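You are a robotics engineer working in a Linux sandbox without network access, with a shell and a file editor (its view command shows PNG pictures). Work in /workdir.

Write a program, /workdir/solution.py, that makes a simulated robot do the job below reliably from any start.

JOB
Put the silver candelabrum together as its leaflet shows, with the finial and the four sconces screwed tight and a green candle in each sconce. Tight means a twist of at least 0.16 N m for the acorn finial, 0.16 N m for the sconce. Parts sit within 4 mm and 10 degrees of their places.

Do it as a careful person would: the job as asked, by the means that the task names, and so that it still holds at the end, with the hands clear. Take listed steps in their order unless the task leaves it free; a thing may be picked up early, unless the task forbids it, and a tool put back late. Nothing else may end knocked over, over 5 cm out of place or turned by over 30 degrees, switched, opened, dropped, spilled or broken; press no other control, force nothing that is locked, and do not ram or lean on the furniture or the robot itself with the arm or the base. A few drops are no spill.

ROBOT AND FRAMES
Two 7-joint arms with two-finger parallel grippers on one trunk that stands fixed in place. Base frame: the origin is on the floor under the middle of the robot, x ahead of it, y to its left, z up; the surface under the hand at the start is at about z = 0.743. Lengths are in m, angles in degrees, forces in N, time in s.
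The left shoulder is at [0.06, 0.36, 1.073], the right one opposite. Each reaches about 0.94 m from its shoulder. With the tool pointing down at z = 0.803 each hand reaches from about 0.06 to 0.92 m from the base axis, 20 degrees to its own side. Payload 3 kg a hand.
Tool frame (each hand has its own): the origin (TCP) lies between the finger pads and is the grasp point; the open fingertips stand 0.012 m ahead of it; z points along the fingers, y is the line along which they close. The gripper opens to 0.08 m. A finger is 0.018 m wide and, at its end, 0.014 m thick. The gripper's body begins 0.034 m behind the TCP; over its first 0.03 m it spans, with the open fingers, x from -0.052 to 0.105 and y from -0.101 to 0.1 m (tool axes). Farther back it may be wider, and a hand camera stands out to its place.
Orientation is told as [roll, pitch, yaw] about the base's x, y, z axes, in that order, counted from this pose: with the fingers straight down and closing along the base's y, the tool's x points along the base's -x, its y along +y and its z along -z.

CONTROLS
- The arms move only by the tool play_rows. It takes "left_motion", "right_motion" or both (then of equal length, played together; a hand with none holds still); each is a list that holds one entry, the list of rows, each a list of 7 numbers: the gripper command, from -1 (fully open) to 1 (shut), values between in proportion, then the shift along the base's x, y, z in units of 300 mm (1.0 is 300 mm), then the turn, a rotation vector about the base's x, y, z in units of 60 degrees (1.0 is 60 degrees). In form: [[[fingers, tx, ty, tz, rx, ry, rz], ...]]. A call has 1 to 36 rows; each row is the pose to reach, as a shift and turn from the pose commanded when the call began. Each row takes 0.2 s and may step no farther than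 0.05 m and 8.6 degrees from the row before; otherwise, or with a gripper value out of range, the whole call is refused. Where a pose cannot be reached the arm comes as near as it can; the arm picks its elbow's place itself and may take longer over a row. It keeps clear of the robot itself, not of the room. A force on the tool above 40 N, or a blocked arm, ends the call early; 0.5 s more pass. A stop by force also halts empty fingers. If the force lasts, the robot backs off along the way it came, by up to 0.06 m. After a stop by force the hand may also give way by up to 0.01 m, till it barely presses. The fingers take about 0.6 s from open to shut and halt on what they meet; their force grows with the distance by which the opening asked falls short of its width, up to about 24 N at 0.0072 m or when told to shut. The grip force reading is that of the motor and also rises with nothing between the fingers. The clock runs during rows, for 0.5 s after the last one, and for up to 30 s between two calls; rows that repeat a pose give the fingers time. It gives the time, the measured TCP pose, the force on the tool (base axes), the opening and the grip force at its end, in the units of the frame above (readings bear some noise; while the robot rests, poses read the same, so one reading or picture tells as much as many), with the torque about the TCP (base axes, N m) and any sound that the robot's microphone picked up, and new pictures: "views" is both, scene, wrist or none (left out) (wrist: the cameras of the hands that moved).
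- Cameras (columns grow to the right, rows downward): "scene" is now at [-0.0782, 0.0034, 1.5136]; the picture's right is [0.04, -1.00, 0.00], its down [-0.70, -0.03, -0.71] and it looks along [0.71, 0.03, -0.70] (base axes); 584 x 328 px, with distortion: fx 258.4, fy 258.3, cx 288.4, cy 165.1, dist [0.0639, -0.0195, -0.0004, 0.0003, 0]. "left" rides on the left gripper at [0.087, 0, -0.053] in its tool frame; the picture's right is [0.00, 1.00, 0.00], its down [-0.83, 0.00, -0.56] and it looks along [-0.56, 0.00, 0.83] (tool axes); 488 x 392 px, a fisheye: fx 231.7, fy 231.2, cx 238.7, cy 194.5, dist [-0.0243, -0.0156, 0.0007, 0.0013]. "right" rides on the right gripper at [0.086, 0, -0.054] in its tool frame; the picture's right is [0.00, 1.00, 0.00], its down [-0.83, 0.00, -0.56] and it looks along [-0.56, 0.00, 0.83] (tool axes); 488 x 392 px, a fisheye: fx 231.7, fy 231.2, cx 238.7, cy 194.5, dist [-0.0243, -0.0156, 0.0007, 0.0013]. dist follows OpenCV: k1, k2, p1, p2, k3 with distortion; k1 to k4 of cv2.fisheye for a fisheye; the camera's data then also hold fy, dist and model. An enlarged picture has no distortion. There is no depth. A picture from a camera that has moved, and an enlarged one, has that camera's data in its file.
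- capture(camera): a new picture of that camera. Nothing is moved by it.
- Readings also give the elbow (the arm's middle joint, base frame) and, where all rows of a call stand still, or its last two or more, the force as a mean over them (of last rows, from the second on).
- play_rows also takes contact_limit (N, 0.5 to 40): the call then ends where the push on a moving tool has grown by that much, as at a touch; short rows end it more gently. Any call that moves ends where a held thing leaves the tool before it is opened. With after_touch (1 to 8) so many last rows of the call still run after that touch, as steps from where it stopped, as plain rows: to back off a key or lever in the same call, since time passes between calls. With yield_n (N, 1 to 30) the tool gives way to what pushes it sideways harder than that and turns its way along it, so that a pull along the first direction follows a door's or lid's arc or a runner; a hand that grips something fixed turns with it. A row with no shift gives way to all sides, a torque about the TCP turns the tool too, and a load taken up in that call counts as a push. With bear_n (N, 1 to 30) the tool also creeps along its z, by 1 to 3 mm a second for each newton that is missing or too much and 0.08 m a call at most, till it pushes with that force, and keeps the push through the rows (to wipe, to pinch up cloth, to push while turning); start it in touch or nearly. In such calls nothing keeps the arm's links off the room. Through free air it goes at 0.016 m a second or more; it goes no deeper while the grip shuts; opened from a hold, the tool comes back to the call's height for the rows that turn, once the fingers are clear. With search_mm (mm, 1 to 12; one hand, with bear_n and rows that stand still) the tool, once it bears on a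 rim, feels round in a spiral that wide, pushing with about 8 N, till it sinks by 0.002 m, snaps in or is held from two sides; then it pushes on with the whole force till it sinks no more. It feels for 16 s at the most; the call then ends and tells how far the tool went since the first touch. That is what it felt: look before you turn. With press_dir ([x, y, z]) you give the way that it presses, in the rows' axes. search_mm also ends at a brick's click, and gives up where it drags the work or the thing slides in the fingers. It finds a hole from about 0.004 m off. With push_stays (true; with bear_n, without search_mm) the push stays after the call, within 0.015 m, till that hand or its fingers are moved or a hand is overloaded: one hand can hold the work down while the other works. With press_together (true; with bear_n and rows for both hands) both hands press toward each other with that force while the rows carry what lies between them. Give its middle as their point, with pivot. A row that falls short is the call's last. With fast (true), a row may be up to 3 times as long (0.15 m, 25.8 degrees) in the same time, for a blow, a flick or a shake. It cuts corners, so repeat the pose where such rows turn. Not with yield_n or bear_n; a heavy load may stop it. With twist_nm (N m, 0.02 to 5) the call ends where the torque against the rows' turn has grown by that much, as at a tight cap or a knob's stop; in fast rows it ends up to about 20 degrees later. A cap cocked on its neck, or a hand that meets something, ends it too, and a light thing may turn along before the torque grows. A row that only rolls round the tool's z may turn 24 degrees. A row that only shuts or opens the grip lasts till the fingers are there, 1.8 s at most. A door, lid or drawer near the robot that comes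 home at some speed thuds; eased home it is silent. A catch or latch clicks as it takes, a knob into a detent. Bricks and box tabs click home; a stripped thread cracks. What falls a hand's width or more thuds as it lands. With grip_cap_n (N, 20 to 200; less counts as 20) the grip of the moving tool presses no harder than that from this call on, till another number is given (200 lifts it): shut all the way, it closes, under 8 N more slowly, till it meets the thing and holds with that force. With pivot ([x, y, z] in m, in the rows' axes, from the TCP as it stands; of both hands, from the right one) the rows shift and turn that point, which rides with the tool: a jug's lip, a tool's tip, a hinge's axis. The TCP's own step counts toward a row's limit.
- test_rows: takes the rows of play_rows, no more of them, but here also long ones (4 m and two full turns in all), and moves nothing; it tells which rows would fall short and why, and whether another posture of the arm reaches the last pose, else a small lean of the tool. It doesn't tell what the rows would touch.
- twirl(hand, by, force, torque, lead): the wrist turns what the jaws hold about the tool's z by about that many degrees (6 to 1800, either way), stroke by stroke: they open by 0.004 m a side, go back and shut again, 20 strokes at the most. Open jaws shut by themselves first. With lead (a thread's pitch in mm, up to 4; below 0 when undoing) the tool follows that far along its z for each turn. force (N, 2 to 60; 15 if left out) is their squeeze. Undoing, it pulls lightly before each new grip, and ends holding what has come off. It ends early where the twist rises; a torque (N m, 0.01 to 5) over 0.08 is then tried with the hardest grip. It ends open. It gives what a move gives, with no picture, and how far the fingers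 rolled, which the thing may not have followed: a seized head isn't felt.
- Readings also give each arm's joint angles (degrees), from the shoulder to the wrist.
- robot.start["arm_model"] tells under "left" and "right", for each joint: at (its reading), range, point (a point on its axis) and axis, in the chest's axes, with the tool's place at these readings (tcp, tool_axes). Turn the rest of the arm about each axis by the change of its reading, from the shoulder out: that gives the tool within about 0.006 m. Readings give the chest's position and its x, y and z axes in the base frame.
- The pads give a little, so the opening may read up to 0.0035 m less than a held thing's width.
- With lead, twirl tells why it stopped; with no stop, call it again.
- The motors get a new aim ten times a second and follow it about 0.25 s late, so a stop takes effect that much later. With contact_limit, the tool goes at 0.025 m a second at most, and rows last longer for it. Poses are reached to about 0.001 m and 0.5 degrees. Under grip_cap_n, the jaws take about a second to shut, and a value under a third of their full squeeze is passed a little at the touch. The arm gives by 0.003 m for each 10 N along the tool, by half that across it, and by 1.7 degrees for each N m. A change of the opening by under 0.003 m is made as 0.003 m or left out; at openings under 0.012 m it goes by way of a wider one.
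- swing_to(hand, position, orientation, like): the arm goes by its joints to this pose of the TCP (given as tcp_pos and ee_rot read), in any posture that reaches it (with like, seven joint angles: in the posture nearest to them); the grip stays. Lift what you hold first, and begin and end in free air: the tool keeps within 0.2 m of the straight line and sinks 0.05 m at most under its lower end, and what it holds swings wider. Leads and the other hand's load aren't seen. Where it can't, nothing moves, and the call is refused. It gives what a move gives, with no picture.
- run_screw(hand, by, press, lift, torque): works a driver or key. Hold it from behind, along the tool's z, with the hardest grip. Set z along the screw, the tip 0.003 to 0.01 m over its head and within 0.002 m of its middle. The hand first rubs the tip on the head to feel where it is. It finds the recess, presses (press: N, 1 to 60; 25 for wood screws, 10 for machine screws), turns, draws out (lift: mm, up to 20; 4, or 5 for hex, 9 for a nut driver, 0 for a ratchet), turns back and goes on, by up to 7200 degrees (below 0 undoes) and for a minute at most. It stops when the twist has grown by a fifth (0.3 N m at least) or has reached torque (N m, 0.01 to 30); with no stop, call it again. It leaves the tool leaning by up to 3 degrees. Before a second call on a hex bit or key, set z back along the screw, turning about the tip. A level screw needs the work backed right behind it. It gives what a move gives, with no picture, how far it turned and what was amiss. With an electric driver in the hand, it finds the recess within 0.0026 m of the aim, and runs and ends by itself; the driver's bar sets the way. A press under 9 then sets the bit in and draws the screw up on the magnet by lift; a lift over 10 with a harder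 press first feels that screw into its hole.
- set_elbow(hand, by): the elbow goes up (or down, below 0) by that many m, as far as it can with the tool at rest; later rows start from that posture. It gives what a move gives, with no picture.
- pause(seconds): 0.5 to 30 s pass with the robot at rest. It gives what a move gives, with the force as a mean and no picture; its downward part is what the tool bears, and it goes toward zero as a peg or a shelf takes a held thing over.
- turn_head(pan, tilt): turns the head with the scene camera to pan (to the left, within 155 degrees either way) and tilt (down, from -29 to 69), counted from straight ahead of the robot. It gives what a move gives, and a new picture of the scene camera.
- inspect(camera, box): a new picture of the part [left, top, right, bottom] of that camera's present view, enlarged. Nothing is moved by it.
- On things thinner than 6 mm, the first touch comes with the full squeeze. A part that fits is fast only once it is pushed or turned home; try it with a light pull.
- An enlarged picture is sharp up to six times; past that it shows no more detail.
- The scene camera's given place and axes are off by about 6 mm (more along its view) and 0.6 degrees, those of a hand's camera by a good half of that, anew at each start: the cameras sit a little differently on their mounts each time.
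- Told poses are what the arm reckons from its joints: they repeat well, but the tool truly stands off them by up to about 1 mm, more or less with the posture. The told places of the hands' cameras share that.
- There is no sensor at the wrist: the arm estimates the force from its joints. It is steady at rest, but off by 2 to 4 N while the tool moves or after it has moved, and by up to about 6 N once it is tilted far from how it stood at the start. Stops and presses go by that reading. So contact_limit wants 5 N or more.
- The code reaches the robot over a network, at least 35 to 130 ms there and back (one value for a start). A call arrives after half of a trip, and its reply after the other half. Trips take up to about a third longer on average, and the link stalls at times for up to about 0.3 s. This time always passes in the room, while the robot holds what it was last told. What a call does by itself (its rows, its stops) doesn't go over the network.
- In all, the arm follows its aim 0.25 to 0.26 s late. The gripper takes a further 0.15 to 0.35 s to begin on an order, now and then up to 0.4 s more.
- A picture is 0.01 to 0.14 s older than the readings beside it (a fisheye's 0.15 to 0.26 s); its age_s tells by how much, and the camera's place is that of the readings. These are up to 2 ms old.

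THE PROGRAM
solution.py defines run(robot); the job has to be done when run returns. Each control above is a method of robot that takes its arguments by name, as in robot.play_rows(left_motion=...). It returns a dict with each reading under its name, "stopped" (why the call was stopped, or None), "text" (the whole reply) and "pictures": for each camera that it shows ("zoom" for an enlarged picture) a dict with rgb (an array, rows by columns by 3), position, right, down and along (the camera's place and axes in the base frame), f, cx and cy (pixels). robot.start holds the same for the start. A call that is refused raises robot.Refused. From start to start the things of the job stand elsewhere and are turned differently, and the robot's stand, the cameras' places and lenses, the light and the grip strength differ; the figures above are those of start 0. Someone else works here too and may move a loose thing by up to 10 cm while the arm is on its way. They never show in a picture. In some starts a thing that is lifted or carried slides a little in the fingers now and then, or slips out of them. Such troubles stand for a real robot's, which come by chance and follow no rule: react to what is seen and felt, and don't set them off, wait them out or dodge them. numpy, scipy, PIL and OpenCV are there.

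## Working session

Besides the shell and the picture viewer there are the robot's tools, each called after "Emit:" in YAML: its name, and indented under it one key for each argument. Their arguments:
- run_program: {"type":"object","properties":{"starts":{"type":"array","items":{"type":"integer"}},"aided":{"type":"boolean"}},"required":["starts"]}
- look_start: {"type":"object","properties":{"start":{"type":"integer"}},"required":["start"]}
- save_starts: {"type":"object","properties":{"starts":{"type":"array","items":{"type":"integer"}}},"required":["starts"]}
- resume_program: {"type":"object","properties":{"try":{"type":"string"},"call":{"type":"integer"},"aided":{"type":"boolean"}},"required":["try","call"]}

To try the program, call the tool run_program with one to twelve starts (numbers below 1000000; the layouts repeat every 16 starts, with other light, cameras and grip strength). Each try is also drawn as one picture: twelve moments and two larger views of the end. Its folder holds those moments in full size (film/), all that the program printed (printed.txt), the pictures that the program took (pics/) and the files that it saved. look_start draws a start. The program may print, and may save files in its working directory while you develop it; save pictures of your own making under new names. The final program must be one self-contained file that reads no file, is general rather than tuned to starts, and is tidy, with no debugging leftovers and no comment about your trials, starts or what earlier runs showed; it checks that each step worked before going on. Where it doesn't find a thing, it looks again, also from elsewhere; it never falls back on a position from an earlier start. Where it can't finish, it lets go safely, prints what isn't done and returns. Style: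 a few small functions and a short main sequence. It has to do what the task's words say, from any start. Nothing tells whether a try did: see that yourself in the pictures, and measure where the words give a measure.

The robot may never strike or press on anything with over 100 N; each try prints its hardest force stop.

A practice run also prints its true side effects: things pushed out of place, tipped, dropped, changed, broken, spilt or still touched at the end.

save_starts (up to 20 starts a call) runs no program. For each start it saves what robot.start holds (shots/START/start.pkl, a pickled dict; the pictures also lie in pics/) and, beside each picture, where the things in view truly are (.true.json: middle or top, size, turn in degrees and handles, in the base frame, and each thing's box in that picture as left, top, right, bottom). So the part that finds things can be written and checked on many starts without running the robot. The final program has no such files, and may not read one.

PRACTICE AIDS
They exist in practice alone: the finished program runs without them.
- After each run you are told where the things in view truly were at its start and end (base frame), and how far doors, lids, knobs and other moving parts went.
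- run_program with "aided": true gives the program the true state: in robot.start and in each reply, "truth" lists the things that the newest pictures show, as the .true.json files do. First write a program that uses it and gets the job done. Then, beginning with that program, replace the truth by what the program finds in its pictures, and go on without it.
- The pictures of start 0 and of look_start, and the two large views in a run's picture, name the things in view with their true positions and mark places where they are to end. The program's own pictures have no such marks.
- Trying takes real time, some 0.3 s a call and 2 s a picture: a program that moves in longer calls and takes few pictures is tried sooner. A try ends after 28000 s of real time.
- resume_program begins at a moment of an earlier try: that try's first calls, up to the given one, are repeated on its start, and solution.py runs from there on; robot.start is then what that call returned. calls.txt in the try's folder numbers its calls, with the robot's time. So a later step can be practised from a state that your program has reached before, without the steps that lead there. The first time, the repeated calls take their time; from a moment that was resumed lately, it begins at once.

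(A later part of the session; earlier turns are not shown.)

```bash
cd /workdir && md5sum solution.py tmp/solution_056.py && wc -l src/*.py && cat src/c_table.py
```

```text
77c0e3db1d6d14f7d9812cf931718cbd  solution.py
77c0e3db1d6d14f7d9812cf931718cbd  tmp/solution_056.py
  317 src/a_vision.py
  196 src/b_hand.py
  221 src/c_table.py
  401 src/d_job.py
 1135 total


# ---------------------------------------------------------------- the table and what stands on it

LEVEL = 0.74  # m: about the height of the table
CELL = 3
IN_RACK, ON_RACK = 5, 24  # how high a candle stands in a hole of its rack, and on top of it
ANY_TILT = [0, 10, 20, 28, 35, 40, 45, 50]
RIGHTING_TILT = -26
FITTING_TILTS = {'candle': [0, 8, 16], 'foot': [0, 10, 20, 28]}
# The costs of a grip that is good enough, that needs a part moved first, and that may touch what must stay.
GOOD, DETOUR, GRAZE = 8, 100, 500


def cylinders(kind, frames, end=1):
    """The upright cylinders that bound a part: the middles of their tops (end 0: their bottoms), and their radii."""
    x, y, radii, top = np.array(KINDS[kind].bulk, float).T
    if lies(frames) and kind in LYING:
        axis = carry(frames, np.outer([0.1, 0.5, 0.9], top * MM * UP))
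        return axis + (2 * end - 1) * radii * MM * UP, np.repeat(radii, 3)
    return carry(frames, np.column_stack([x, y, end * top]) * MM), radii


def room_around(part, points):
    """How far (mm) points of the table lie from a part's footprint."""
    tops, radii = cylinders(part.kind, part.frame)
    return (norm(points[..., None, :2] - tops[:, :2], axis=-1) / MM - radii).min(-1)


def near_edge(start):
    """The direction and the distance (mm) of the table's near edge, from the first picture."""
    picture, pan = Picture(start['pictures']['scene']), start['head pan, tilt'][0]
    yaws, distances = np.mgrid[pan - 32:pan + 32, 420:630:2].reshape(2, -1)
    edges = pose(LEVEL * UP, np.outer(yaws, UP)) @ pose(np.outer(distances, [MM, 0, 0]))
    best = rate([(picture, picture.slopes('table', 1))], 'table', edges).argmax()
    return yaws[best], distances[best]


class Table:
    """What is known of the table: where it is bare, where the parts are, and how a hand can get at them."""

    def __init__(self, heading, distance):
        self.axes = pose(turn=heading * UP)
        x, y = np.mgrid[distance - 10:1100:CELL, -920:560:CELL] * MM
        self.grid = carry(self.axes, np.dstack([x, y, 0 * x]))
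        self.level = LEVEL
        self.bare, self.heights = np.ones(x.shape, bool), np.zeros(x.shape)
        self.parts, self.former, self.phantoms, self.backdrop = [], [], [], []
        self.dice = np.random.default_rng(0)
        self.vary(0)

    def vary(self, tries):
        """After setbacks, grips are chosen more freely, and by turns parts are taken to lie awkwardly or propped up."""
        self.whim, self.awkward, self.propped = 0.2 * tries, tries % 4 >= 2, tries % 4 == 3

    def at(self, chart, points):
        """The values of a chart of the table under some points."""
        cells = ((points - self.grid[0, 0]) @ self.axes[:3, :2]) / (CELL * MM)
        return ndimage.map_coordinates(chart, np.moveaxis(cells, -1, 0), order=0)

    def inland(self, points):
        """How far (mm) points lie inside the bare wood."""
        return self.at(CELL * ndimage.distance_transform_edt(np.pad(self.bare, 1))[1:-1, 1:-1], points)

    def loose(self, kind):
        return [part for part in self.parts if part.kind == kind and not part.fitted]

    def add(self, part):
        """Notes a part, in place of the least certain one of its kind if there would be too many."""
        spare = [other for other in self.parts if other.kind == part.kind][part.size.count - 1:]
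        self.parts = [other for other in self.parts if other not in spare] + [part]
        return part

    def chart(self, pictures):
        """Maps by colour where the wood is bare, and how high the leaflets and other foreign things stand."""
        colours = np.array([picture.sample(cv2.GaussianBlur(picture.logs, (0, 0), 1.5), self.grid + self.level * UP)
                            for picture in pictures]) @ np.array([[1, -1, 0], [-1, 2, -1], [0, 1, 0]]).T
        red, yellow, bright = np.moveaxis(colours - np.nanmedian(colours, axis=(0, 1, 2)), 3, 0)
        wood = ((abs(red) < 0.12) & (abs(yellow) < 0.08) & (bright < 0.55)).any(0)
        pale = ((bright > 0.45) & (red < -0.06) & (yellow < 0.1)).any(0)
        grey = (np.fmax.reduce(red) < -0.075) & (np.fmin.reduce(yellow) < 0.08)
        patches, _ = ndimage.label(ndimage.binary_opening(grey, iterations=2))
        widths = CELL * np.array([0] + [ys.stop - ys.start for _, ys in ndimage.find_objects(patches)])
        paper = np.maximum.accumulate(widths[patches] > 200)
        silver = ndimage.binary_fill_holes(wood) & ndimage.binary_dilation(pale, iterations=3)
        wax = ndimage.binary_dilation(np.fmin.reduce(yellow) > 0.8, iterations=2)
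        self.bare = ndimage.binary_opening(ndimage.median_filter(wood | silver | wax, 5) & ~paper, iterations=3)
        foreign = np.maximum.accumulate(self.bare) & ~self.bare
        self.heights = np.where(paper, 2.75 * CELL * paper.cumsum(0), 22 * foreign)

    def candidates(self, kind, lying, near):
        """Poses all over the table, or near a frame, in which a part might stand or lie beside the known parts."""
        step = 1 + lying
        area = ndimage.binary_dilation(self.bare, iterations=15)
        places = self.grid[::step, ::step][area[::step, ::step]] + self.level * UP
        for part in self.parts:
            places = places[room_around(part, places) > 7]
        frames = pose(places if near is None else places[norm(places - near[:3, 3], axis=1) < 0.14])
        if lying:
            frames = frames[:, None] @ pose(turn=np.outer(range(0, 360, 24), UP)) @ toppled(kind)
        return frames.reshape(-1, 4, 4)

    def doubts(self, kind, frames):
        """What speaks against poses of a part: that they are off the bare wood, or were mistaken before."""
        lying, name = lies(frames), outline(kind, frames)
        doubts = np.interp(self.inland(middle_of(name, frames)), [0, 10], [0.25, 0]) * (name != 'candle')
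        if lying and self.backdrop:  # No part lies at first, so what looked like one even then is something else.
            doubts += np.maximum(rate(edges_in(self.backdrop, name, 2), name, frames), 0)
        for part in {*self.former, *self.phantoms}:
            if part.kind == kind and lies(part.frame) == lying:
                doubts[apart(frames, part.frame) < 20] += 0.1 if part in self.phantoms else -0.1 * (not lying)
        return doubts

    def search(self, pictures, kind, count, lying=False, propped=False, near=None):
        """The likeliest poses of so many more parts of a kind, with their ratings."""
        frames, found = self.candidates(kind, lying, near), []
        name, (blur, across, turn) = outline(kind, frames), (2.4, 8, 20) if lying else (1.2, 4, 45 * (kind == 'branch'))
        for part, picture in product(self.parts, pictures):
            picture.blot(part)
        views = edges_in(pictures, name, blur)
        scores = np.hstack([rate(views, name.replace('branch', 'hub'), some) for some in np.array_split(frames, 100)])
        likely = np.argsort(-scores)[:12000]
        frames, scores = frames[likely], scores[likely] - self.doubts(kind, frames[likely])
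        for _ in range(count + 4):
            frame = frames[scores.argmax()]
            scores[apart(frames, frame) < 22] = -1
            frame, score = fit(pictures, name, self.racked(pictures, name, frame), across, 0, turn, propped)
            if all(apart(frame, other) > 15 for other, _ in found):
                found.append((frame, score - self.doubts(kind, frame[None])[0]))
        return sorted(found, key=lambda hit: -hit[1])[:count]

    def racked(self, pictures, name, frame):
        """Lifts the pose of a candle that stands in or on the rack to its true height."""
        if name == 'candle' and self.at(ndimage.uniform_filter(1.0 * self.bare, 15), frame[None, :3, 3]) < 0.45:
            frame = fit(pictures, name, raised(frame, 10), 6, 18)[0]
            frame[2, 3] = self.level + (ON_RACK if frame[2, 3] > self.level + 16 * MM else IN_RACK) * MM
        return frame

    def find_parts(self, pictures):
        """Adds the missing parts: first those that plainly stand there, then the best guesses, standing or lying."""
        def missing(kind):
            return KINDS[kind].count - sum(part.kind == kind for part in self.parts)

        order = ('foot', 'pan', 'sconce', 'branch', 'stem', 'candle', 'finial')
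        for kind in filter(missing, order):
            hits, sure = self.search(pictures, kind, missing(kind)), {'foot': 0.4, 'candle': 0.65}.get(kind, 0.55)
            self.parts += [Part(kind, frame) for frame, score in hits if score > sure]
        for kind in order:
            for _ in range(missing(kind)):
                hits = [self.search(pictures, kind, 1, lying, self.propped)[0] for lying in {False, kind in LYING}]
                frame, score = max(hits, key=lambda hit: hit[1])
                if score < 0.28:
                    self.phantoms = [part for part in self.phantoms if part.kind != kind]
                    break
                self.parts.append(Part(kind, frame, awkward=self.awkward and on_side(frame)))
        self.backdrop = self.backdrop or pictures

    def gaps(self, hand, tools, opening, parts):
        """The clearance (mm) of a hand and its load in each pose from the foreign things, and from some parts."""
        points, sizes = hand.shape(tools, opening)
        heights = self.at(ndimage.grey_dilation(self.heights, 3), points)
        gaps = [np.where(heights > 0, (points[..., 2] - self.level) / MM - heights + 5, np.inf).min(1)]
        for part in parts:
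            tops, radii = cylinders(part.kind, part.frame)
            x, y, z = np.moveaxis(points[:, :, None] - tops, 3, 0) / MM
            gaps.append(np.maximum(np.hypot(x, y) - radii - sizes[:, None], z).min((1, 2)))
        return np.array(gaps)

    def clearance(self, hand, tools):
        return self.gaps(hand, tools, hand.opening, [part for part in self.parts if part is not hand.load]).min()

    def choose(self, hand, tools, part):
        """The best of some poses for a hand at a part: its cost, the pose, and the loose parts in its way."""
        costs = np.maximum(hand.strain(tools), hand.strain(raised(tools, HOVER)))
        tools, costs = tools[np.isfinite(costs)], costs[np.isfinite(costs)]
        if not len(tools):
            return np.inf, None, []
        others = [other for other in self.parts if other is not part and apart(other.frame, tools[0]) < 400]
        gaps = self.gaps(hand, tools, part.gape, others)
        tolls = [GRAZE] + [np.inf if other.fitted else GRAZE if other.waiting else DETOUR for other in others]
        costs += 20 / np.clip(gaps.min(0), 4, 25) + np.where(gaps.T < 4, tolls, 0).sum(1)
        costs += 2 * np.arccos(np.clip(-tools[:, 2, 2], -1, 1))
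        costs += abs(wrap(yaw_of(tools) - bearing(tools[:, :3, 3] - hand.shoulder))) / 300
        costs[gaps[0] < -20] = np.inf
        best = (costs + self.whim * self.dice.random(len(costs))).argmin()
        blockers = [other for other, gap in zip(others, gaps[1:, best]) if gap < 4 and not other.waiting]
        return costs[best], tools[best], blockers

    def grip(self, hand, part, final, frame=None):
        """The best way to take a part where it is or might be; a final grip serves to fit it, or to right it."""
        frame = part.frame if frame is None else frame
        attitude = attitude_of(part.kind, frame)
        yaws, tilts = turns(part.kind), FITTING_TILTS.get(part.kind, [0]) if final else ANY_TILT
        if lies(frame):
            tilts = [RIGHTING_TILT] if final else [-24, -12] + ANY_TILT
        if on_side(frame):
            skew = part.awkward * (30 if part.kind in ('stem', 'candle') else 90)
            yaws = [180] if final else yaws[abs(wrap(yaws, 180)) <= skew]
        yaws, tilts = np.reshape(np.meshgrid(yaws, tilts), (2, -1))
        height = part.size.grip + 4 * part.awkward * np.sign(part.size.bulk[0][3] / 2 - part.size.grip)
        tools = tool_pose(carry(attitude, height * MM * UP[None]), yaws, tilts)
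        lowest = 1.5 + 12 * np.cos(np.radians(tilts)) + 9 * abs(np.sin(np.radians(tilts)))
        tools[:, 2, 3] = np.maximum(tools[:, 2, 3], lowest * MM)
        tools[tilts > 40, :2, 3] -= 5 * MM * tools[tilts > 40, :2, 2]
        return self.choose(hand, frame @ inv(attitude) @ tools, part)

    def spots(self, attitude, count=40000):
        """Poses for a part anywhere on the bare wood."""
        places, yaws = self.dice.choice(self.grid[self.bare], count), self.dice.uniform(0, 360, count)
        return pose(places + self.level * UP, np.outer(yaws, UP)) @ attitude

    def room(self, part, frames):
        """The room (mm) round a part in each pose: to the edge of the bare wood, and to the other parts."""
        tops, radii = cylinders(part.kind, frames)
        rooms = [room_around(other, tops) - 70 * other.fitted for other in self.parts if other is not part]
        return np.min([self.inland(tops), np.min(rooms, axis=0)] - radii, axis=2)


def turns(kind):
    """The turns about its axis at which a part can be gripped or set on."""
    return np.arange(0, 360, 90 if kind == 'branch' else 7.5)
```

```bash
cd /workdir && cat src/d_job.py
```

```text
# ---------------------------------------------------------------- the job

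STROKE = 135  # how far the wrist turns either way
# The hand's places (x and y in m, yaw, tilt) for a survey, and (yaw, tilt, slant of the view, height) for calibrating.
STATIONS = [(0.62, -0.55, -5, 0), (0.64, -0.26, 0, -2), (0.64, -0.02, 5, -3), (0.6, 0.18, 16, -7)]
SIGHTINGS = [(-80, 0, 0, 270), (-65, 0, 40, 170), (-15, 0, 0, 170), (0, 35, 35, 170),
             (85, 0, 0, 270), (105, 0, 40, 170), (160, 0, 0, 170), (175, 25, 25, 170)]


def is_tight(twists):
    """Whether the last steps met the twist asked for: three of them amply, or many where the fingers slide round."""
    met = np.array(twists) >= TIGHT
    return met[-3:].all() and max(twists[-3:]) >= 2 * TIGHT or met[-2:].all() and met[-20:].sum() >= 6


class Job:
    """The steps of the job. Each checks its result and raises a Mishap if that is amiss."""

    def __init__(self, robot):
        self.robot = robot
        self.table = Table(*near_edge(robot.start))
        sides = ('left', 'right') if yaw_of(self.table.axes) > 20 else ('right', 'left')
        self.hands = self.main, self.helper = [Hand(robot, side) for side in sides]
        self.foot = self.last = None
        self.tries = self.turned = 0

    def travel(self, hand, target):
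        """Takes a hand up, across at a safe height, and down to a pose; tells whether it got there."""
        turn = norm(turn_of(target @ inv(hand.tool)))
        if norm((target - hand.tool)[:2, 3]) < 8 * MM and turn < 8 and hand.above(target) >= 0:
            return hand.lower(target)
        lowest, margin, step = (50, 28, 25) if hand.load else (170, 18, 40)
        for level in self.table.level + np.arange(lowest, 420, 15) * MM:
            ends = [raised(end, max(level - end[2, 3], 0) / MM) for end in (hand.tool, target)]
            if self.table.clearance(hand, hand.path(*ends, 20)) > margin:
                break
        for end in ends:
            if not np.allclose(end, hand.tool, atol=MM):
                hand.move(end, step)
                require(not hand.stopped, f'the {hand.side} hand was stopped on its way')
            if not hand.load:
                hand.unwind()
        return hand.above(target) < 2 or hand.lower(target)

    def give_way(self, hand):
        """Takes the other hand out of this one's way."""
        other = self.helper if hand is self.main else self.main
        if apart(other.tool, other.rest) > 10:
            self.travel(other, other.rest)

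    def sight(self, hand, views, name, guess, across, up=0, turn=0, propped=False):
        """Looks for an outline near a guess, from one tool pose after another; gives its pose, or None."""
        seen, best = None, 0.37
        for view in views:
            while self.table.clearance(hand, view[None]) < 10:
                view = raised(view, 10)
            self.travel(hand, view)
            frame, score = fit([hand.view(name, guess, across + 8)], name, guess, across, up, turn, propped)
            if score > 0.45:
                return frame
            if score > best:
                seen, best = frame, score
        return seen

    def calibrate(self, pan):
        """Finds how the main camera sits on its mount by looking at a pan from all round; gives the table's level."""
        hand, middle, pictures, points = self.main, middle_of('pan', pan), [], []
        depth, heading = middle[2] - pan[2, 3], bearing(middle - hand.shoulder)
        for yaw, tilt, slant, above in SIGHTINGS:
            tool = tool_pose([0, 0, self.table.level + above * MM], heading - hand.sign * yaw, tilt)
            self.travel(hand, hand.aimed(tool, middle, slant - tilt))
            pictures.append(hand.view('pan', pan, 25))
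            pan, score = fit(pictures[-1:], 'pan', pan, 22, 22)
            require(score > 0.4, 'the pan is not seen where it is expected')
            points.append(middle_of('pan', pan))
        fix, middle, misfit = solve_mount(pictures, np.array(points))
        require(misfit < 1.2, 'the views of the pan disagree')
        hand.fix, hand.calibrated = fix, True
        return middle[2] - depth

    def overview(self):
        """Pictures of the whole table, each time from somewhat different places."""
        hand, shift, pictures = self.main, self.table.dice.uniform(-1, 1) * bool(self.tries), []
        self.give_way(hand)
        for x, y, yaw, tilt in STATIONS:
            place = [x - 0.02 * shift, y - 0.04 * abs(shift), 1.1]
            self.travel(hand, self.table.axes @ tool_pose(place, yaw + 8 * shift, tilt))
            if hand.opening < 80:
                hand.opening = 80
                hand.play(hand.tool[None])
            pictures.append(hand.look(carry(hand.tool, np.array([[-0.03, 0, 0.36]]))[0], 230))
        return pictures

    def survey(self):
        """Finds all the parts that are not yet fitted, and follows the foot if it has been moved."""
        table, pictures = self.table, self.overview()
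        table.former, table.parts = table.parts, []
        if not self.main.calibrated:
            hits = [hit for picture in pictures[1:3] for hit in table.search([picture], 'pan', 3)]
            pans = [frame for frame, score in hits if score > 0.4]
            require(pans, 'no pan is seen')
            table.level = self.calibrate(min(pans, key=self.main.stretch))
            for picture in pictures:
                picture.camera = picture.told @ self.main.fix
        table.chart(pictures)
        if self.foot:
            self.find_work(pictures)
        table.find_parts(pictures)

    def find_work(self, pictures):
        """Finds the foot again, and from the parts on it how it is turned."""
        before, yaws = self.foot.frame, np.arange(-45, 45)
        (frame, score), = self.table.search(pictures, 'foot', 1, near=before)
        frames = pose((frame if score > 0.3 else before)[:3, 3], turn_of(before) + np.outer(yaws, UP))
        scores = -abs(yaws) / 1000
        self.table.parts = [part for part in self.table.former if part.fitted]
        for part in self.table.parts:
            scores += rate(edges_in(pictures, part.kind, 2), part.kind, frames @ inv(before) @ part.frame)
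        self.follow(frames[scores.argmax()])

    def follow(self, frame):
        """Notes that the foot, and all that is on it, now stands at a frame."""
        change = frame @ inv(self.foot.frame)
        for part in self.table.parts:
            if part.fitted:
                part.frame = change @ part.frame

    def approach(self, part, hands, final):
        """Brings the best of some hands over a part, moving others out of its way; gives the hand and its grip."""
        for _ in range(8):
            (cost, tool, blockers), hand = min(((self.table.grip(hand, part, final), hand) for hand in hands),
                                               key=lambda way: way[0][0] + 0.4 * (way[1] is self.helper))
            if cost >= (GRAZE if self.tries < 4 else np.inf):
                self.table.phantoms += [part] * lies(part.frame)
                raise Mishap(f'there is no way to grip the {part.kind}')
            if blockers:
                part.waiting = True
                self.set_aside(self.pick(blockers[0], self.hands, False), shun=hand.wrists(tool[None])[0])
                part.waiting = False
                continue
            before, part.frame = part.frame, self.locate(hand, part, raised(tool, HOVER))
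            if apart(before, part.frame) < 5 and norm(turn_of(inv(before) @ part.frame)) < 12:
                return hand, part.frame @ inv(before) @ tool
        raise Mishap(f'the {part.kind} does not stay in its place')

    def locate(self, hand, part, hover):
        """Measures a loose part's pose from close by; the helper only confirms that the part is still there."""
        guess, rolled, middle = part.frame, on_side(part.frame), centre_of(part.kind, part.frame)
        if lies(guess):
            hover = raised(tool_pose(hover[:3, 3], yaw_of(hover)), 40)
        elif part.kind == 'pan':  # Taken as lying, it is tried either way up.
            guess = end_for_end('pan', guess)
        views = [hover, hand.aimed(hover, middle)][::-1 if rolled else 1]
        self.give_way(hand)
        hand.opening = part.gape
        seen = self.sight(hand, views, outline(part.kind, guess), guess, 12, 0 if hand.calibrated else 10,
                          45 if rolled else 15 * (part.kind == 'branch'), self.table.propped)
        if seen is None:
            self.table.phantoms.append(part)
            raise Mishap(f'the {part.kind} is not seen where it is expected')
        return seen if hand.calibrated else pose(middle - centre_of(part.kind, seen)) @ seen

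    def pick(self, part, hands, final):
        """Lifts a part with the best of some hands, and gives that hand."""
        hand, tool = self.approach(part, hands, final)
        require(self.travel(hand, raised(tool, 6)), f'the hand met something over the {part.kind}')
        hand.lower(tool, 2)
        hand.close(part)
        hand.load, hand.hold = part, inv(hand.tool) @ part.frame
        hand.hold[1, 3] = -hand.hold[1, 2] * part.size.grip * MM  # The fingers centre what they grip.
        hand.move(raised(hand.tool, 25), 10)
        return hand

    def merit(self, part, frames, for_work):
        """How open these places for a part are, and how well the main hand reaches them."""
        edge, crowd = self.table.room(part, frames)
        room, stretch = np.minimum(1.3 * edge, crowd), self.main.stretch(frames)
        if for_work:
            merit = 2.5 * np.minimum(edge, 60) + 0.7 * np.minimum(crowd, 210) - 1.5 * np.maximum(stretch - 45, 0)
        else:
            merit = np.minimum(room, 60) - 1.5 * np.maximum(stretch - 210, 0)
        return np.where(room > 8, merit, -np.inf)

    def find_spot(self, hand, attitude, shun, for_work):
        """Where to set the load down: in the open, away from a point, and if possible handy for the main hand."""
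        part, frames = hand.load, self.table.spots(attitude)
        places, tools = frames[:, :3, 3], frames @ inv(hand.hold)
        merit = self.merit(part, frames, for_work) - 30 * hand.strain(tools)
        merit -= 0.05 * apart(frames, hand.tool) + 0.3 * abs(hand.roll(tools) - hand.roll(hand.tool))
        if shun is not None:
            merit -= 200 * (norm((places - shun)[:, :2], axis=1) < 0.22)
        elif lies(attitude):
            merit -= 30 * np.minimum(self.main.strain(tool_pose(places, yaw_of(frames) + 180, RIGHTING_TILT)), 9)
        possible = []
        for i in np.argsort(-merit)[:300]:
            if merit[i] > -np.inf and self.table.choose(hand, tools[i:i + 1], part)[0] < GOOD:
                if self.table.grip(self.main, part, True, frames[i])[0] < GOOD - 2:
                    return frames[i]
                possible.append(frames[i])
        require(possible, f'there is no room to set the {part.kind} down')
        return possible[0]

    def set_down(self, hand, frame):
        """Puts the load on the table in a given pose, lets go and rises."""
        part = hand.load
        arrived = self.travel(hand, raised(frame, 24) @ inv(hand.hold))
        require(arrived or hand.stopped, f'the {hand.side} hand falls short')
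        hand.settle(frame @ inv(hand.hold))
        hand.open()
        part.frame, part.awkward = frame, False
        hand.move(raised(hand.tool, HOVER), 20)

    def set_aside(self, hand, shun=None, for_work=False):
        """Puts the load down in a free place, standing or lying as it is held."""
        attitude = attitude_of(hand.load.kind, hand.tool @ hand.hold)
        self.set_down(hand, self.find_spot(hand, attitude, shun, for_work))

    def stand_up(self, hand):
        """Sets a lying load on its rim, so steeply that it tips upright when it is let go."""
        (lean, rim, low), spin = RIGHTING[hand.load.kind], pose(turn=bearing(hand.hold[2]) * UP)
        hand.hold = hand.hold @ spin @ pose([rim * MM, 0, 0], [0, -lean, 0]) @ pose([-rim * MM, 0, -low * MM])
        self.set_down(hand, self.find_spot(hand, pose(), None, False))

    def fetch(self, kind):
        """Takes the handiest loose part of a kind in the main hand, after bringing it near and upright if need be."""
        def effort(part):
            return 20 * lies(part.frame) + min(self.table.grip(hand, part, False)[0] for hand in self.hands)

        require(self.table.loose(kind), f'no {kind} is found')
        part = min(self.table.loose(kind), key=effort)
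        if lies(part.frame):
            self.approach(part, self.hands, False)  # Which way round it lies shows only from close by.
        for _ in range(5):
            if part.awkward or self.table.grip(self.main, part, True)[0] > GOOD:
                self.set_aside(self.pick(part, self.hands, False))
                continue
            hand = self.pick(part, [self.main], True)
            if not lies(part.frame):
                return hand
            self.stand_up(hand)
        raise Mishap(f'the {kind} cannot be brought within reach')

    def place_foot(self):
        """Carries the foot to where the main hand has room to work on it."""
        hand = self.fetch('foot')
        foot = hand.load
        self.set_aside(hand, for_work=True)
        views = [hand.tool, raised(hand.aimed(hand.tool, foot.frame[:3, 3]), 60)]
        seen = self.sight(hand, views, 'foot', foot.frame, 12)
        require(seen is not None, 'the foot does not stand where it was put')
        self.foot, foot.frame, foot.fitted = foot, seen, True

    def make_room(self):
        """Moves loose parts away from where the branch's arms will be over them."""
        for part in self.table.parts:
            if not part.fitted and part.kind != 'branch' and apart(part.frame, self.foot.frame) < 160:
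                self.set_aside(self.pick(part, self.hands, False))

    def find_seat(self, hand, stud):
        """Measures from straight above where the load belongs."""
        kind = hand.load.size
        mark = self.foot.frame @ pose(np.array([*stud, kind.mark_level]) * MM)
        seats = pose((kind.level - kind.mark_level) * MM * UP, np.outer(turns(hand.load.kind), UP))
        top = max(cylinders(part.kind, part.frame)[0][:, 2].max() for part in self.table.parts if part.fitted)
        tools = mark @ seats @ inv(hand.hold)
        views = hand.aimed(raised(tools, (top - self.table.level) / MM - kind.level + 30), mark[:3, 3])
        costs = hand.strain(tools) + hand.strain(views) + abs(hand.roll(tools) - 45 * hand.sign) / 200
        costs += self.table.whim * self.table.dice.random(len(costs))
        require(costs.min() < np.inf, 'the foot is out of reach')
        alike = abs(hand.roll(views) - hand.roll(views[costs.argmin()])) < 40
        views = views[[costs.argmin(), (costs + 10 * alike).argmin()]]
        seen = self.sight(hand, views, kind.mark, mark, 26 if any(stud) else 15, turn=45 * (kind.mark == 'rod'))
        if seen is not None and hand.load.kind == 'branch':
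            seen = self.sight(hand, [hand.tool], 'square', seen, 2, turn=45)
        require(seen is not None, f'the {kind.mark} is not seen where it is expected')
        if any(stud):  # Tightening may have turned the whole about the part that was fitted last.
            seen = seen @ pose(turn=np.diff(bearing(np.subtract([mark, seen], self.last.frame)[:, :3, 3])) * UP)
        self.follow(seen @ inv(mark) @ self.foot.frame)
        return min(seen @ seats, key=lambda seat: norm(turn_of(inv(seat) @ hand.tool @ hand.hold)))

    def insert(self, hand, seat):
        """Lowers the load on to its seat; it is on when it gets well past the height at which it could catch."""
        part, tool = hand.load, seat @ inv(hand.hold)
        goal, slack = raised(tool, 42 * (part.kind == 'stem')), np.clip(part.size.depth - 2.5, 3, 12)
        hand.lower(raised(tool, part.size.depth + 20))
        hand.settle(goal)
        if hand.above(goal) > slack:
            hand.bear(6, search_mm=4)
            drift = pose((hand.tcp - goal[:3, 3]) * [1, 1, 0])
            seat, tool = drift @ seat, drift @ tool
            self.follow(drift @ self.foot.frame)
        require(hand.above(goal) < slack, f'the {part.kind} does not go on')
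        if part.kind == 'stem':
            # The hand leans over for the rest of the way, so that the rod passes its palm.
            hand.move(raised(tool, 42))
            hand.settle(tool @ pose(turn=[0, 35, 0]))
        part.frame = seat
        return part

    def seated(self, kind, seat):
        """Looks with the empty hand whether a part of this kind is in a seat; gives its pose or None."""
        hand, across = self.main, 9 if kind in ('stem', 'sconce') else 4
        yaws = bearing(seat[:3, 3] - hand.shoulder) + np.array([0, 70])
        views = raised(tool_pose(seat[:3, 3], yaws), KINDS[kind].grip + HOVER)
        if kind == 'finial':  # It hardly stands out from the silver behind it, but it hides the hub.
            return seat if self.sight(hand, views[:1], 'hub', raised(self.foot.frame, 100), 12) is None else None
        if kind == 'stem':
            views = hand.aimed(views, seat[:3, 3])
        return self.sight(hand, views, kind, seat, across, 2, 8 * (kind == 'branch'))

    def mount(self, kind, stud):
        """Sets a part on its seat, unless the last try has left one there, and screws it tight if it has a thread."""
        hand = self.main
        seat = self.foot.frame @ pose(np.array([*stud, KINDS[kind].level - self.turned / 360]) * MM)
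        seen = self.seated(kind, seat) if self.tries else None
        if seen is None:
            if kind == 'branch':
                self.make_room()
            self.fetch(kind)
            part, self.turned = self.insert(hand, self.find_seat(hand, stud)), 0
        else:
            part = self.table.add(Part(kind, pose((seen - seat)[:3, 3] * [1, 1, 0]) @ seat))
        if kind in THREAD_TURNS:
            self.tighten(hand, part)
        elif hand.load:
            hand.open()
        hand.move(raised(hand.tool, HOVER), 20)
        part.frame[2, 3] = self.table.level + (part.size.level - self.turned / 360) * MM
        seen = self.seated(kind, part.frame)
        require(seen is not None, f'the {kind} is not in its seat')
        part.fitted, self.last, self.turned = True, part, 0
        self.follow(pose((seen - part.frame)[:3, 3] * [1, 1, 0]) @ self.foot.frame)

    def tighten(self, hand, part):
        """Runs a part down its thread in long strokes, then on in small steps until it is tight.

        The twist is how much the reading falls when the fingers open, which is free of the arm's bias."""
        if not hand.load:
            hand.opening = part.gape
            tool = raised(tool_pose(part.frame[:3, 3], yaw_of(hand.tool)), part.size.grip + 1)
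            require(self.travel(hand, tool), f'the hand met something over the {part.kind}')
        hand.load, thread, twists = None, 360 * THREAD_TURNS[part.kind] - 20, [0]
        while not is_tight(twists):
            require(len(twists) < 80, f'the {part.kind} does not tighten')
            hand.close(part, part.size.width)
            turned = hand.twist(np.clip(thread - self.turned, 5, hand.roll(hand.tool) + STROKE))
            self.turned = min(self.turned + turned, thread)
            strained, counts = hand.torque, self.turned == thread and not hand.stopped
            hand.open()
            twists.append(strained - hand.torque if counts else 0)
            if hand.roll(hand.tool) < 10 - STROKE:
                hand.twist(hand.roll(hand.tool) - STROKE)

    def empty_hands(self):
        """Sets down what the hands still hold, straight below if there is room, and opens them."""
        for hand in self.hands:
            hand.read(self.robot.pause(seconds=0.5))
            if hand.load and hand.width > hand.opening + 2:
                hand.gripped, held = hand.width, hand.tool @ hand.hold
                below = pose([[*held[:2, 3], self.table.level]], yaw_of(held) * UP)
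                free = self.table.choose(hand, below @ inv(hand.hold), hand.load)[0] < DETOUR
                if free and not lies(held) and self.table.room(hand.load, below).min() > 2:
                    self.set_down(hand, below[0])
                else:
                    self.set_aside(hand)
            elif hand.gripped:
                hand.open()

    def attempt(self, step, *details):
        """Tries a step until it works, looking the table over before each new try."""
        for self.tries in range(12):
            self.table.vary(self.tries)
            try:
                if self.tries or not self.main.calibrated:
                    self.empty_hands()
                    self.survey()
                step(*details)
                return True
            except (Mishap, self.robot.Refused, ValueError, cv2.error) as mishap:
                print('Setback:', mishap)
        return False

    def withdraw(self):
        """Lets go and takes both hands clear."""
        self.empty_hands()
        for hand in self.hands:
            self.give_way(hand)


def run(robot):
    """Does the leaflet's steps in their order, and tells what is left undone."""
    job = Job(robot)
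    steps = [(kind, (0, 0)) for kind in ('stem', 'branch', 'finial')]
    steps += [(kind, stud) for kind in ('pan', 'sconce', 'candle') for stud in STUDS]
    if job.attempt(job.place_foot):
        while steps and job.attempt(job.mount, *steps[0]):
            steps.pop(0)
    job.attempt(job.withdraw)
    print('Not fitted: ' + ', '.join(kind for kind, _ in steps) if steps else 'The candelabrum is complete.')
```

```bash
cd /workdir && cat src/a_vision.py
```

```text
"""Puts the silver candelabrum together.

The main hand surveys the table, carries the foot to a clear spot and fits every part there, in the leaflet's order.
Parts that it cannot take as they stand are first brought closer by either hand.
Poses are 4 x 4 transforms in metres; the measures of parts and hands are in millimetres, angles in degrees.
"""
from collections import namedtuple
from contextlib import suppress
from dataclasses import dataclass
from itertools import product

import cv2
import numpy as np
from numpy.linalg import inv, norm
from scipy import ndimage
from scipy.optimize import least_squares
from scipy.spatial.transform import Rotation

MM = 0.001
UP = np.array([0.0, 0.0, 1.0])
TIGHT = 0.17  # N m: the twist asked for, with a margin
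PLAY = 16  # how much wider than a part the fingers open
HOVER = 85  # how far above a grip the hand stops to look

# ---------------------------------------------------------------- the parts

STUDS = 60.1 * np.array([(1, 1), (1, -1), (-1, -1), (-1, 1)])
ARMS = [(*stud * share, 11, 47 * share) for stud in STUDS for share in (0.35, 0.6, 0.8, 1)]

# How many there are; the height and width of the grip; the height of the seat above the table, and how far the part
# slides to get there; the outline that marks the seat, and its height; cylinders (x, y, radius, top) round the part.
Kind = namedtuple('Kind', 'count grip width level depth mark mark_level bulk')
KINDS = {
    'foot': Kind(1, 113, 9.5, 0, 0, None, 0, [(0, 0, 60, 20), (0, 0, 35, 30), (0, 0, 6, 141)]),
    'stem': Kind(1, 44, 38, 30, 96, 'rod', 0, [(0, 0, 20, 70)]),
    'branch': Kind(1, 28, 29, 100, 26, 'stem', 30, [(0, 0, 15, 30)] + ARMS),
    'finial': Kind(1, 13.5, 25, 136, 5, 'hub', 100, [(0, 0, 13, 38)]),
    'pan': Kind(4, 13.5, 46.5, 136, 11, 'stud', 136, [(0, 0, 24, 10)]),
    'sconce': Kind(4, 28, 30, 141, 6, 'pan', 136, [(0, 0, 16, 38)]),
    'candle': Kind(4, 76, 20, 154, 22, 'sconce', 138, [(0, 0, 10, 106)]),
}
THREAD_TURNS = {'finial': 6, 'sconce': 3}
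# A toppled part: the height of its base's middle, and its tilt.
LYING = {'stem': (14.7, 84), 'finial': (12.6, 90), 'pan': (10, 180), 'sconce': (14.3, 89), 'candle': (10, 90)}
# The lean from which it rights itself, the radius of the rim that it tips on, and how low a hand can bring that rim.
RIGHTING = {'stem': (12, 14.7, 0), 'finial': (20, 12.6, 0), 'pan': (68, 24, 31), 'sconce': (15, 14.3, 0),
            'candle': (4, 10, 0)}

# An edge point is (x, y, z) of a centre, radius, angle, lean of the surface, how it follows the viewer, and sign.
FIXED, RING, FLANK = range(3)


def ring(r, z, sign, arc=180, count=32, side=0, lean=0):
    """Edge points of a level circle, or of its arc toward the viewer; sign is 1 where the inside is the brighter."""
    angles = np.radians(side + arc * (np.arange(count) * 2 + 1 - count) / count)
    return [(0, 0, z, r, angle, lean, RING, sign) for angle in angles]


def flank(low, high, sign, count=4):
    """Edge points on both sides of the silhouette of a cone between two (radius, height) points."""
    slope = (high[0] - low[0]) / (high[1] - low[1])
    points = np.linspace(low, high, 2 * count + 1)[1::2]
    return [(0, 0, z, r, side, slope, FLANK, sign) for r, z in points for side in (-1, 1)]


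def square(half, z, sign):
    """Edge points of a level square."""
    return [(-t * np.sin(angle), t * np.cos(angle), z, half, angle, 0, FIXED, sign)
            for angle in np.radians([0, 90, 180, 270]) for t in np.linspace(-0.8, 0.8, 6) * half]


def patch(*profile):
    """Edge points around a bright stretch of a lying part, given by (radius, height) points."""
    points = ring(*profile[0], 1, 70, 6, lean=20) + ring(*profile[-1], 1, 70, 6, lean=-20)
    for low, high in zip(profile, profile[1:]):
        points += flank(low, high, 1, round((high[1] - low[1]) ** 0.5))
    return points


COLLARS = [(*stud, 36, 11, angle, 0, FIXED, 1) for stud in STUDS for angle in np.radians(range(0, 360, 20))]
EDGES = {
    'table': [(0, y, 0, 0, 0, 0, FIXED, 0) for y in range(-1200, 350, 10)],
    'foot': ring(59.5, 7.8, 1, count=40) + ring(46, 16, 1),
    'rod': ring(46, 16, 1, count=16) + ring(15, 30, 1, count=16) + square(4, 126, -1),
    'stem': ring(14, 70, 1) + ring(6.1, 70, -1),
    'square': square(4, 96, 0),
    'hub': ring(13, 30, 1) + square(4.4, 30, -1),
    'branch': ring(13, 30, 1) + square(4.4, 30, -1) + COLLARS,
    'stud': ring(11, 0, 1),
    'finial': ring(12.6, 14, 1, 100, 20) + ring(10.5, 16, -1, 80, 20),
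    'pan': ring(24, 10, 1, count=48) + ring(3.75, 2, -1, count=16),
    'sconce': ring(16, 38, 1) + ring(11.95, 38, -1),
    'candle': flank((10, 35), (10, 92), 1, 8) + flank((10, 92), (4, 100), 1, 6) + ring(10, 92, 1, 80, 10, 180),
    'lying stem': patch((11, -2), (6, 13), (12, 34), (16, 48), (14, 55)) + patch((9, 65), (7, 70)),
    'lying finial': patch((9, -1), (10, 14)) + patch((5, 17), (8, 23), (2, 34)),
    'lying pan': ring(24, 3, 1, count=48) + ring(3.75, 0, -1, count=16),
    'lying sconce': patch((6, 0), (5, 6)) + patch((2, 15), (8, 19), (11, 39)),
    'lying candle': patch((10, 0), (10, 90), (4, 100)),
}
EDGES = {name: np.array(rows) * [MM, MM, MM, MM, 1, 1, 1, 1] for name, rows in EDGES.items()}


@dataclass(eq=False)
class Part:
    """A part of the candelabrum; its frame lies in the middle of its base, with z along its axis."""
    kind: str
    frame: np.ndarray
    fitted: bool = False
    waiting: bool = False  # for other parts to be moved out of the way
    awkward: bool = False  # It lies, and may be gripped at any angle that gets it out into the open.

    @property
    def size(self):
        return KINDS[self.kind]

    @property
    def gape(self):
        return self.size.width + PLAY + 20 * self.awkward


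class Mishap(Exception):
    """A step did not go as it should."""


def require(condition, complaint):
    if not condition:
        raise Mishap(complaint)


# ---------------------------------------------------------------- geometry

def pose(place=(0, 0, 0), turn=(0, 0, 0)):
    """Rigid transforms from shifts (m) and rotation vectors (degrees)."""
    frame = np.tile(np.eye(4), np.broadcast_shapes(np.shape(place), np.shape(turn))[:-1] + (1, 1))
    frame[..., :3, :3] = Rotation.from_rotvec(np.array(turn, float), degrees=True).as_matrix()
    frame[..., :3, 3] = place
    return frame


def carry(frame, points):
    """Transforms rows of points."""
    return points @ np.swapaxes(frame[..., :3, :3], -1, -2) + frame[..., None, :3, 3]


def raised(frame, height):
    return pose(height * MM * UP) @ frame


def centre_of(kind, frame):
    return frame[:3, 3] + frame[:3, 2] * KINDS[kind].bulk[0][3] / 2 * MM


def toppled(kind):
    """The pose of a part that lies with its middle over the origin."""
    height, tilt = LYING[kind]
    frame = pose(height * MM * UP, [0, tilt, 0])
    return pose(centre_of(kind, frame) * [-1, -1, 0]) @ frame


def end_for_end(kind, frame):
    """The pose of a lying part when it is turned round, or of a pan when it is turned over."""
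    attitude = toppled(kind)
    return frame @ (attitude if kind == 'pan' else inv(attitude) @ pose(turn=180 * UP) @ attitude)


def lies(frame):
    return bool(np.any(frame[..., 2, 2] < 0.7))


def on_side(frame):
    return bool(np.any(abs(frame[..., 2, 2]) < 0.7))


def attitude_of(kind, frame):
    """The pose at the origin of a part that stands or lies, as it does in this frame."""
    return toppled(kind) if lies(frame) else pose()


def turn_of(frame):
    return Rotation.from_matrix(frame[..., :3, :3]).as_rotvec(degrees=True)


def yaw_of(frame):
    return np.degrees(np.arctan2(-frame[..., 0, 1], frame[..., 1, 1]))


def bearing(way):
    return np.degrees(np.arctan2(way[..., 1], way[..., 0]))


def wrap(angle, period=360):
    return (angle + period / 2) % period - period / 2


def apart(one, other):
    """The distance between the origins of frames, in mm."""
    return norm(one[..., :3, 3] - other[..., :3, 3], axis=-1) / MM


# ---------------------------------------------------------------- seeing

class Picture:
    """An undistorted picture; fix corrects the pose that is told for its camera."""

    def __init__(self, shot, fix=np.eye(4)):
        self.told = pose(shot['position'])
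        self.told[:3, :3] = np.column_stack([shot['right'], shot['down'], shot['along']])
        self.camera = self.told @ fix
        self.f, self.centre = shot['f'], np.array([shot['cx'], shot['cy']])
        self.logs = np.log(shot['rgb'].astype(np.float32) + 8)
        tint = cv2.GaussianBlur(self.logs[..., 0] - self.logs[..., 2], (0, 0), 1)
        self.gaudy = np.float32(abs(tint - np.median(tint)) > 0.6)

    def pixels(self, points):
        seen = carry(inv(self.camera), points)
        return self.centre + self.f * seen[..., :2] / np.maximum(seen[..., 2:], MM)

    def sample(self, image, points):
        """The values of an image of this view at rows of points in the room."""
        pixels = self.pixels(points).astype(np.float32)
        return cv2.remap(image, pixels, None, cv2.INTER_LINEAR, borderValue=[np.nan] * 4)

    def blot(self, part):
        """Blots a known part out, so that it is not taken for another."""
        for bottom, top, radius in zip(cylinders(part.kind, part.frame, 0)[0], *cylinders(part.kind, part.frame)):
            width = int(2 * radius * MM * self.f / norm(top - self.camera[:3, 3])) + 1
            cv2.line(self.logs, *self.pixels(np.array([bottom, top])).astype(int).tolist(), [np.nan] * 3, width)

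    def slopes(self, name, blur):
        """Gradients, levelled off at 1: of the greenness for wax, and for silver of the brightness of plain things."""
        wax = 'candle' in name
        shade = self.logs @ np.float32([-2, 2, 0] if wax else [0, 0.4, 0.6])
        slope = np.dstack(np.gradient(cv2.GaussianBlur(shade, (0, 0), blur))[::-1])
        if not wax and name != 'table':
            slope[cv2.GaussianBlur(self.gaudy, (0, 0), blur + 1) > 0.15] = 0
        return slope / (norm(slope, axis=2, keepdims=True) + np.float32(0.1 / np.hypot(blur, 1)))

    def match(self, name, frames, slopes):
        """For each pose of an outline, how strongly its edges show in sum, and how many are in view."""
        x, y, z, r, angle, lean, style, sign = EDGES[name].T
        ex, ey, ez = np.einsum('nij,ni->jn', frames[:, :3, :3], self.camera[:3, 3] - frames[:, :3, 3])[..., None]
        graze = np.where(style == FLANK, (r + lean * (ez - z)) / np.hypot(ex, ey), 0)
        angle = np.where(style == FLANK, angle * np.arccos(np.clip(graze, -1, 1)), angle)
        angle = angle + (style != FIXED) * np.arctan2(ey, ex)
        cos, sin = np.cos(angle), np.sin(angle)
        x, y = x + r * cos, y + r * sin
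        lean = np.where((style == FLANK) | (lean != 0), lean, (cos * (ex - x) + sin * (ey - y)) / (ez - z))
        outward = np.dstack([cos, sin, -lean]) @ np.swapaxes(frames[:, :3, :3], 1, 2) @ self.camera[:3, :2]
        slope = self.sample(slopes, carry(frames, np.dstack([x, y, z + 0 * x])))
        fall = -(slope * outward).sum(2) / norm(outward, axis=2)
        shown = (abs(graze) < 1) & np.isfinite(fall)
        return np.where(sign == 0, abs(fall), sign * fall).sum(1, where=shown), shown.sum(1)


def outline(kind, frame):
    return 'lying ' + kind if lies(frame) else kind


def middle_of(name, frames):
    return carry(frames, EDGES[name][:, :3].mean(0)[None])[..., 0, :]


def edges_in(pictures, name, blur):
    return [(picture, picture.slopes(name, blur)) for picture in pictures]


def rate(views, name, frames):
    """How well poses of an outline agree with (picture, slopes) pairs, from 0 to 1."""
    total, count = np.sum([picture.match(name, frames, slopes) for picture, slopes in views], axis=0)
    return total / np.maximum(count, 0.6 * len(EDGES[name]))


def refine(pictures, name, guess, across, up=0, turn=0, lean=0):
    """The best pose of an outline within so many mm and degrees from a guess, and its rating."""
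    dice = np.random.default_rng(0)
    spread = np.array([across, across, up, lean, lean, turn], float)
    pivot = pose(middle_of(name, guess))
    scale = MM * pictures[0].f / norm(pivot[:3, 3] - pictures[0].camera[:3, 3])
    pixels, finest = max(across, up) * scale, max(1, 1.3 * scale * (on_side(guess) or name == 'foot'))
    count = int(np.clip(pixels ** 2 * (1 + turn / 20) * (1 + lean), 300, 8000))
    moves = np.vstack([0 * spread, dice.uniform(-1, 1, (count, 6)) * spread])
    for blur in np.geomspace(max(pixels / 20, 1.2 * finest), finest, 4):
        views = edges_in(pictures, name, blur)
        for _ in range(3):
            frames = pivot @ pose(moves[:, :3] * MM, moves[:, 3:]) @ inv(pivot) @ guess
            scores = rate(views, name, frames)
            best = np.argsort(-scores)[:20]
            steps = moves[best] - moves[best[0]]
            steps = np.vstack([steps, dice.normal(size=(300, 20)) @ steps * dice.uniform(0, 0.3, (300, 1))])
            moves = np.clip(moves[best[0]] + steps, -spread, spread)
    return frames[best[0]], scores[best[0]]


def fit(pictures, name, guess, across, up=0, turn=0, propped=False):
    """Refines a guess. A lying part is also tried end for end, and one that may be propped on something askew."""
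    kind = name.split()[-1]
    guesses = [guess, end_for_end(kind, guess)] if lies(guess) else [guess]
    hits = [refine(pictures, outline(kind, frame), frame, across, up, turn) for frame in guesses]
    if propped:
        askew = [refine(pictures, outline(kind, frame), raised(frame, 5), 12, 8, turn, 16) for frame, _ in hits]
        hits += [(frame, score - 0.09) for frame, score in askew]
    return max(hits, key=lambda hit: hit[1])


def solve_mount(pictures, points):
    """The correction of a camera's mount that brings the sightings of one point together, the point and the misfit."""
    told = np.array([picture.told for picture in pictures])
    seen = carry(inv([picture.camera for picture in pictures]), points[:, None])[:, 0]
    rays = seen / norm(seen, axis=1, keepdims=True)

    def misfit(x):
        errors = (carry(inv(told @ pose(x[:3] * MM, x[3:6])), points[:1] + x[6:] * MM)[:, 0] - seen) / MM
        errors -= 0.8 * rays * (errors * rays).sum(1, keepdims=True)
        return np.r_[errors.ravel(), 0.05 * x[:3], 0.4 * x[3:6]]

    best = least_squares(misfit, np.zeros(9))
    return pose(best.x[:3] * MM, best.x[3:6]), points[0] + best.x[6:] * MM, abs(best.fun[:-6]).max()
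```

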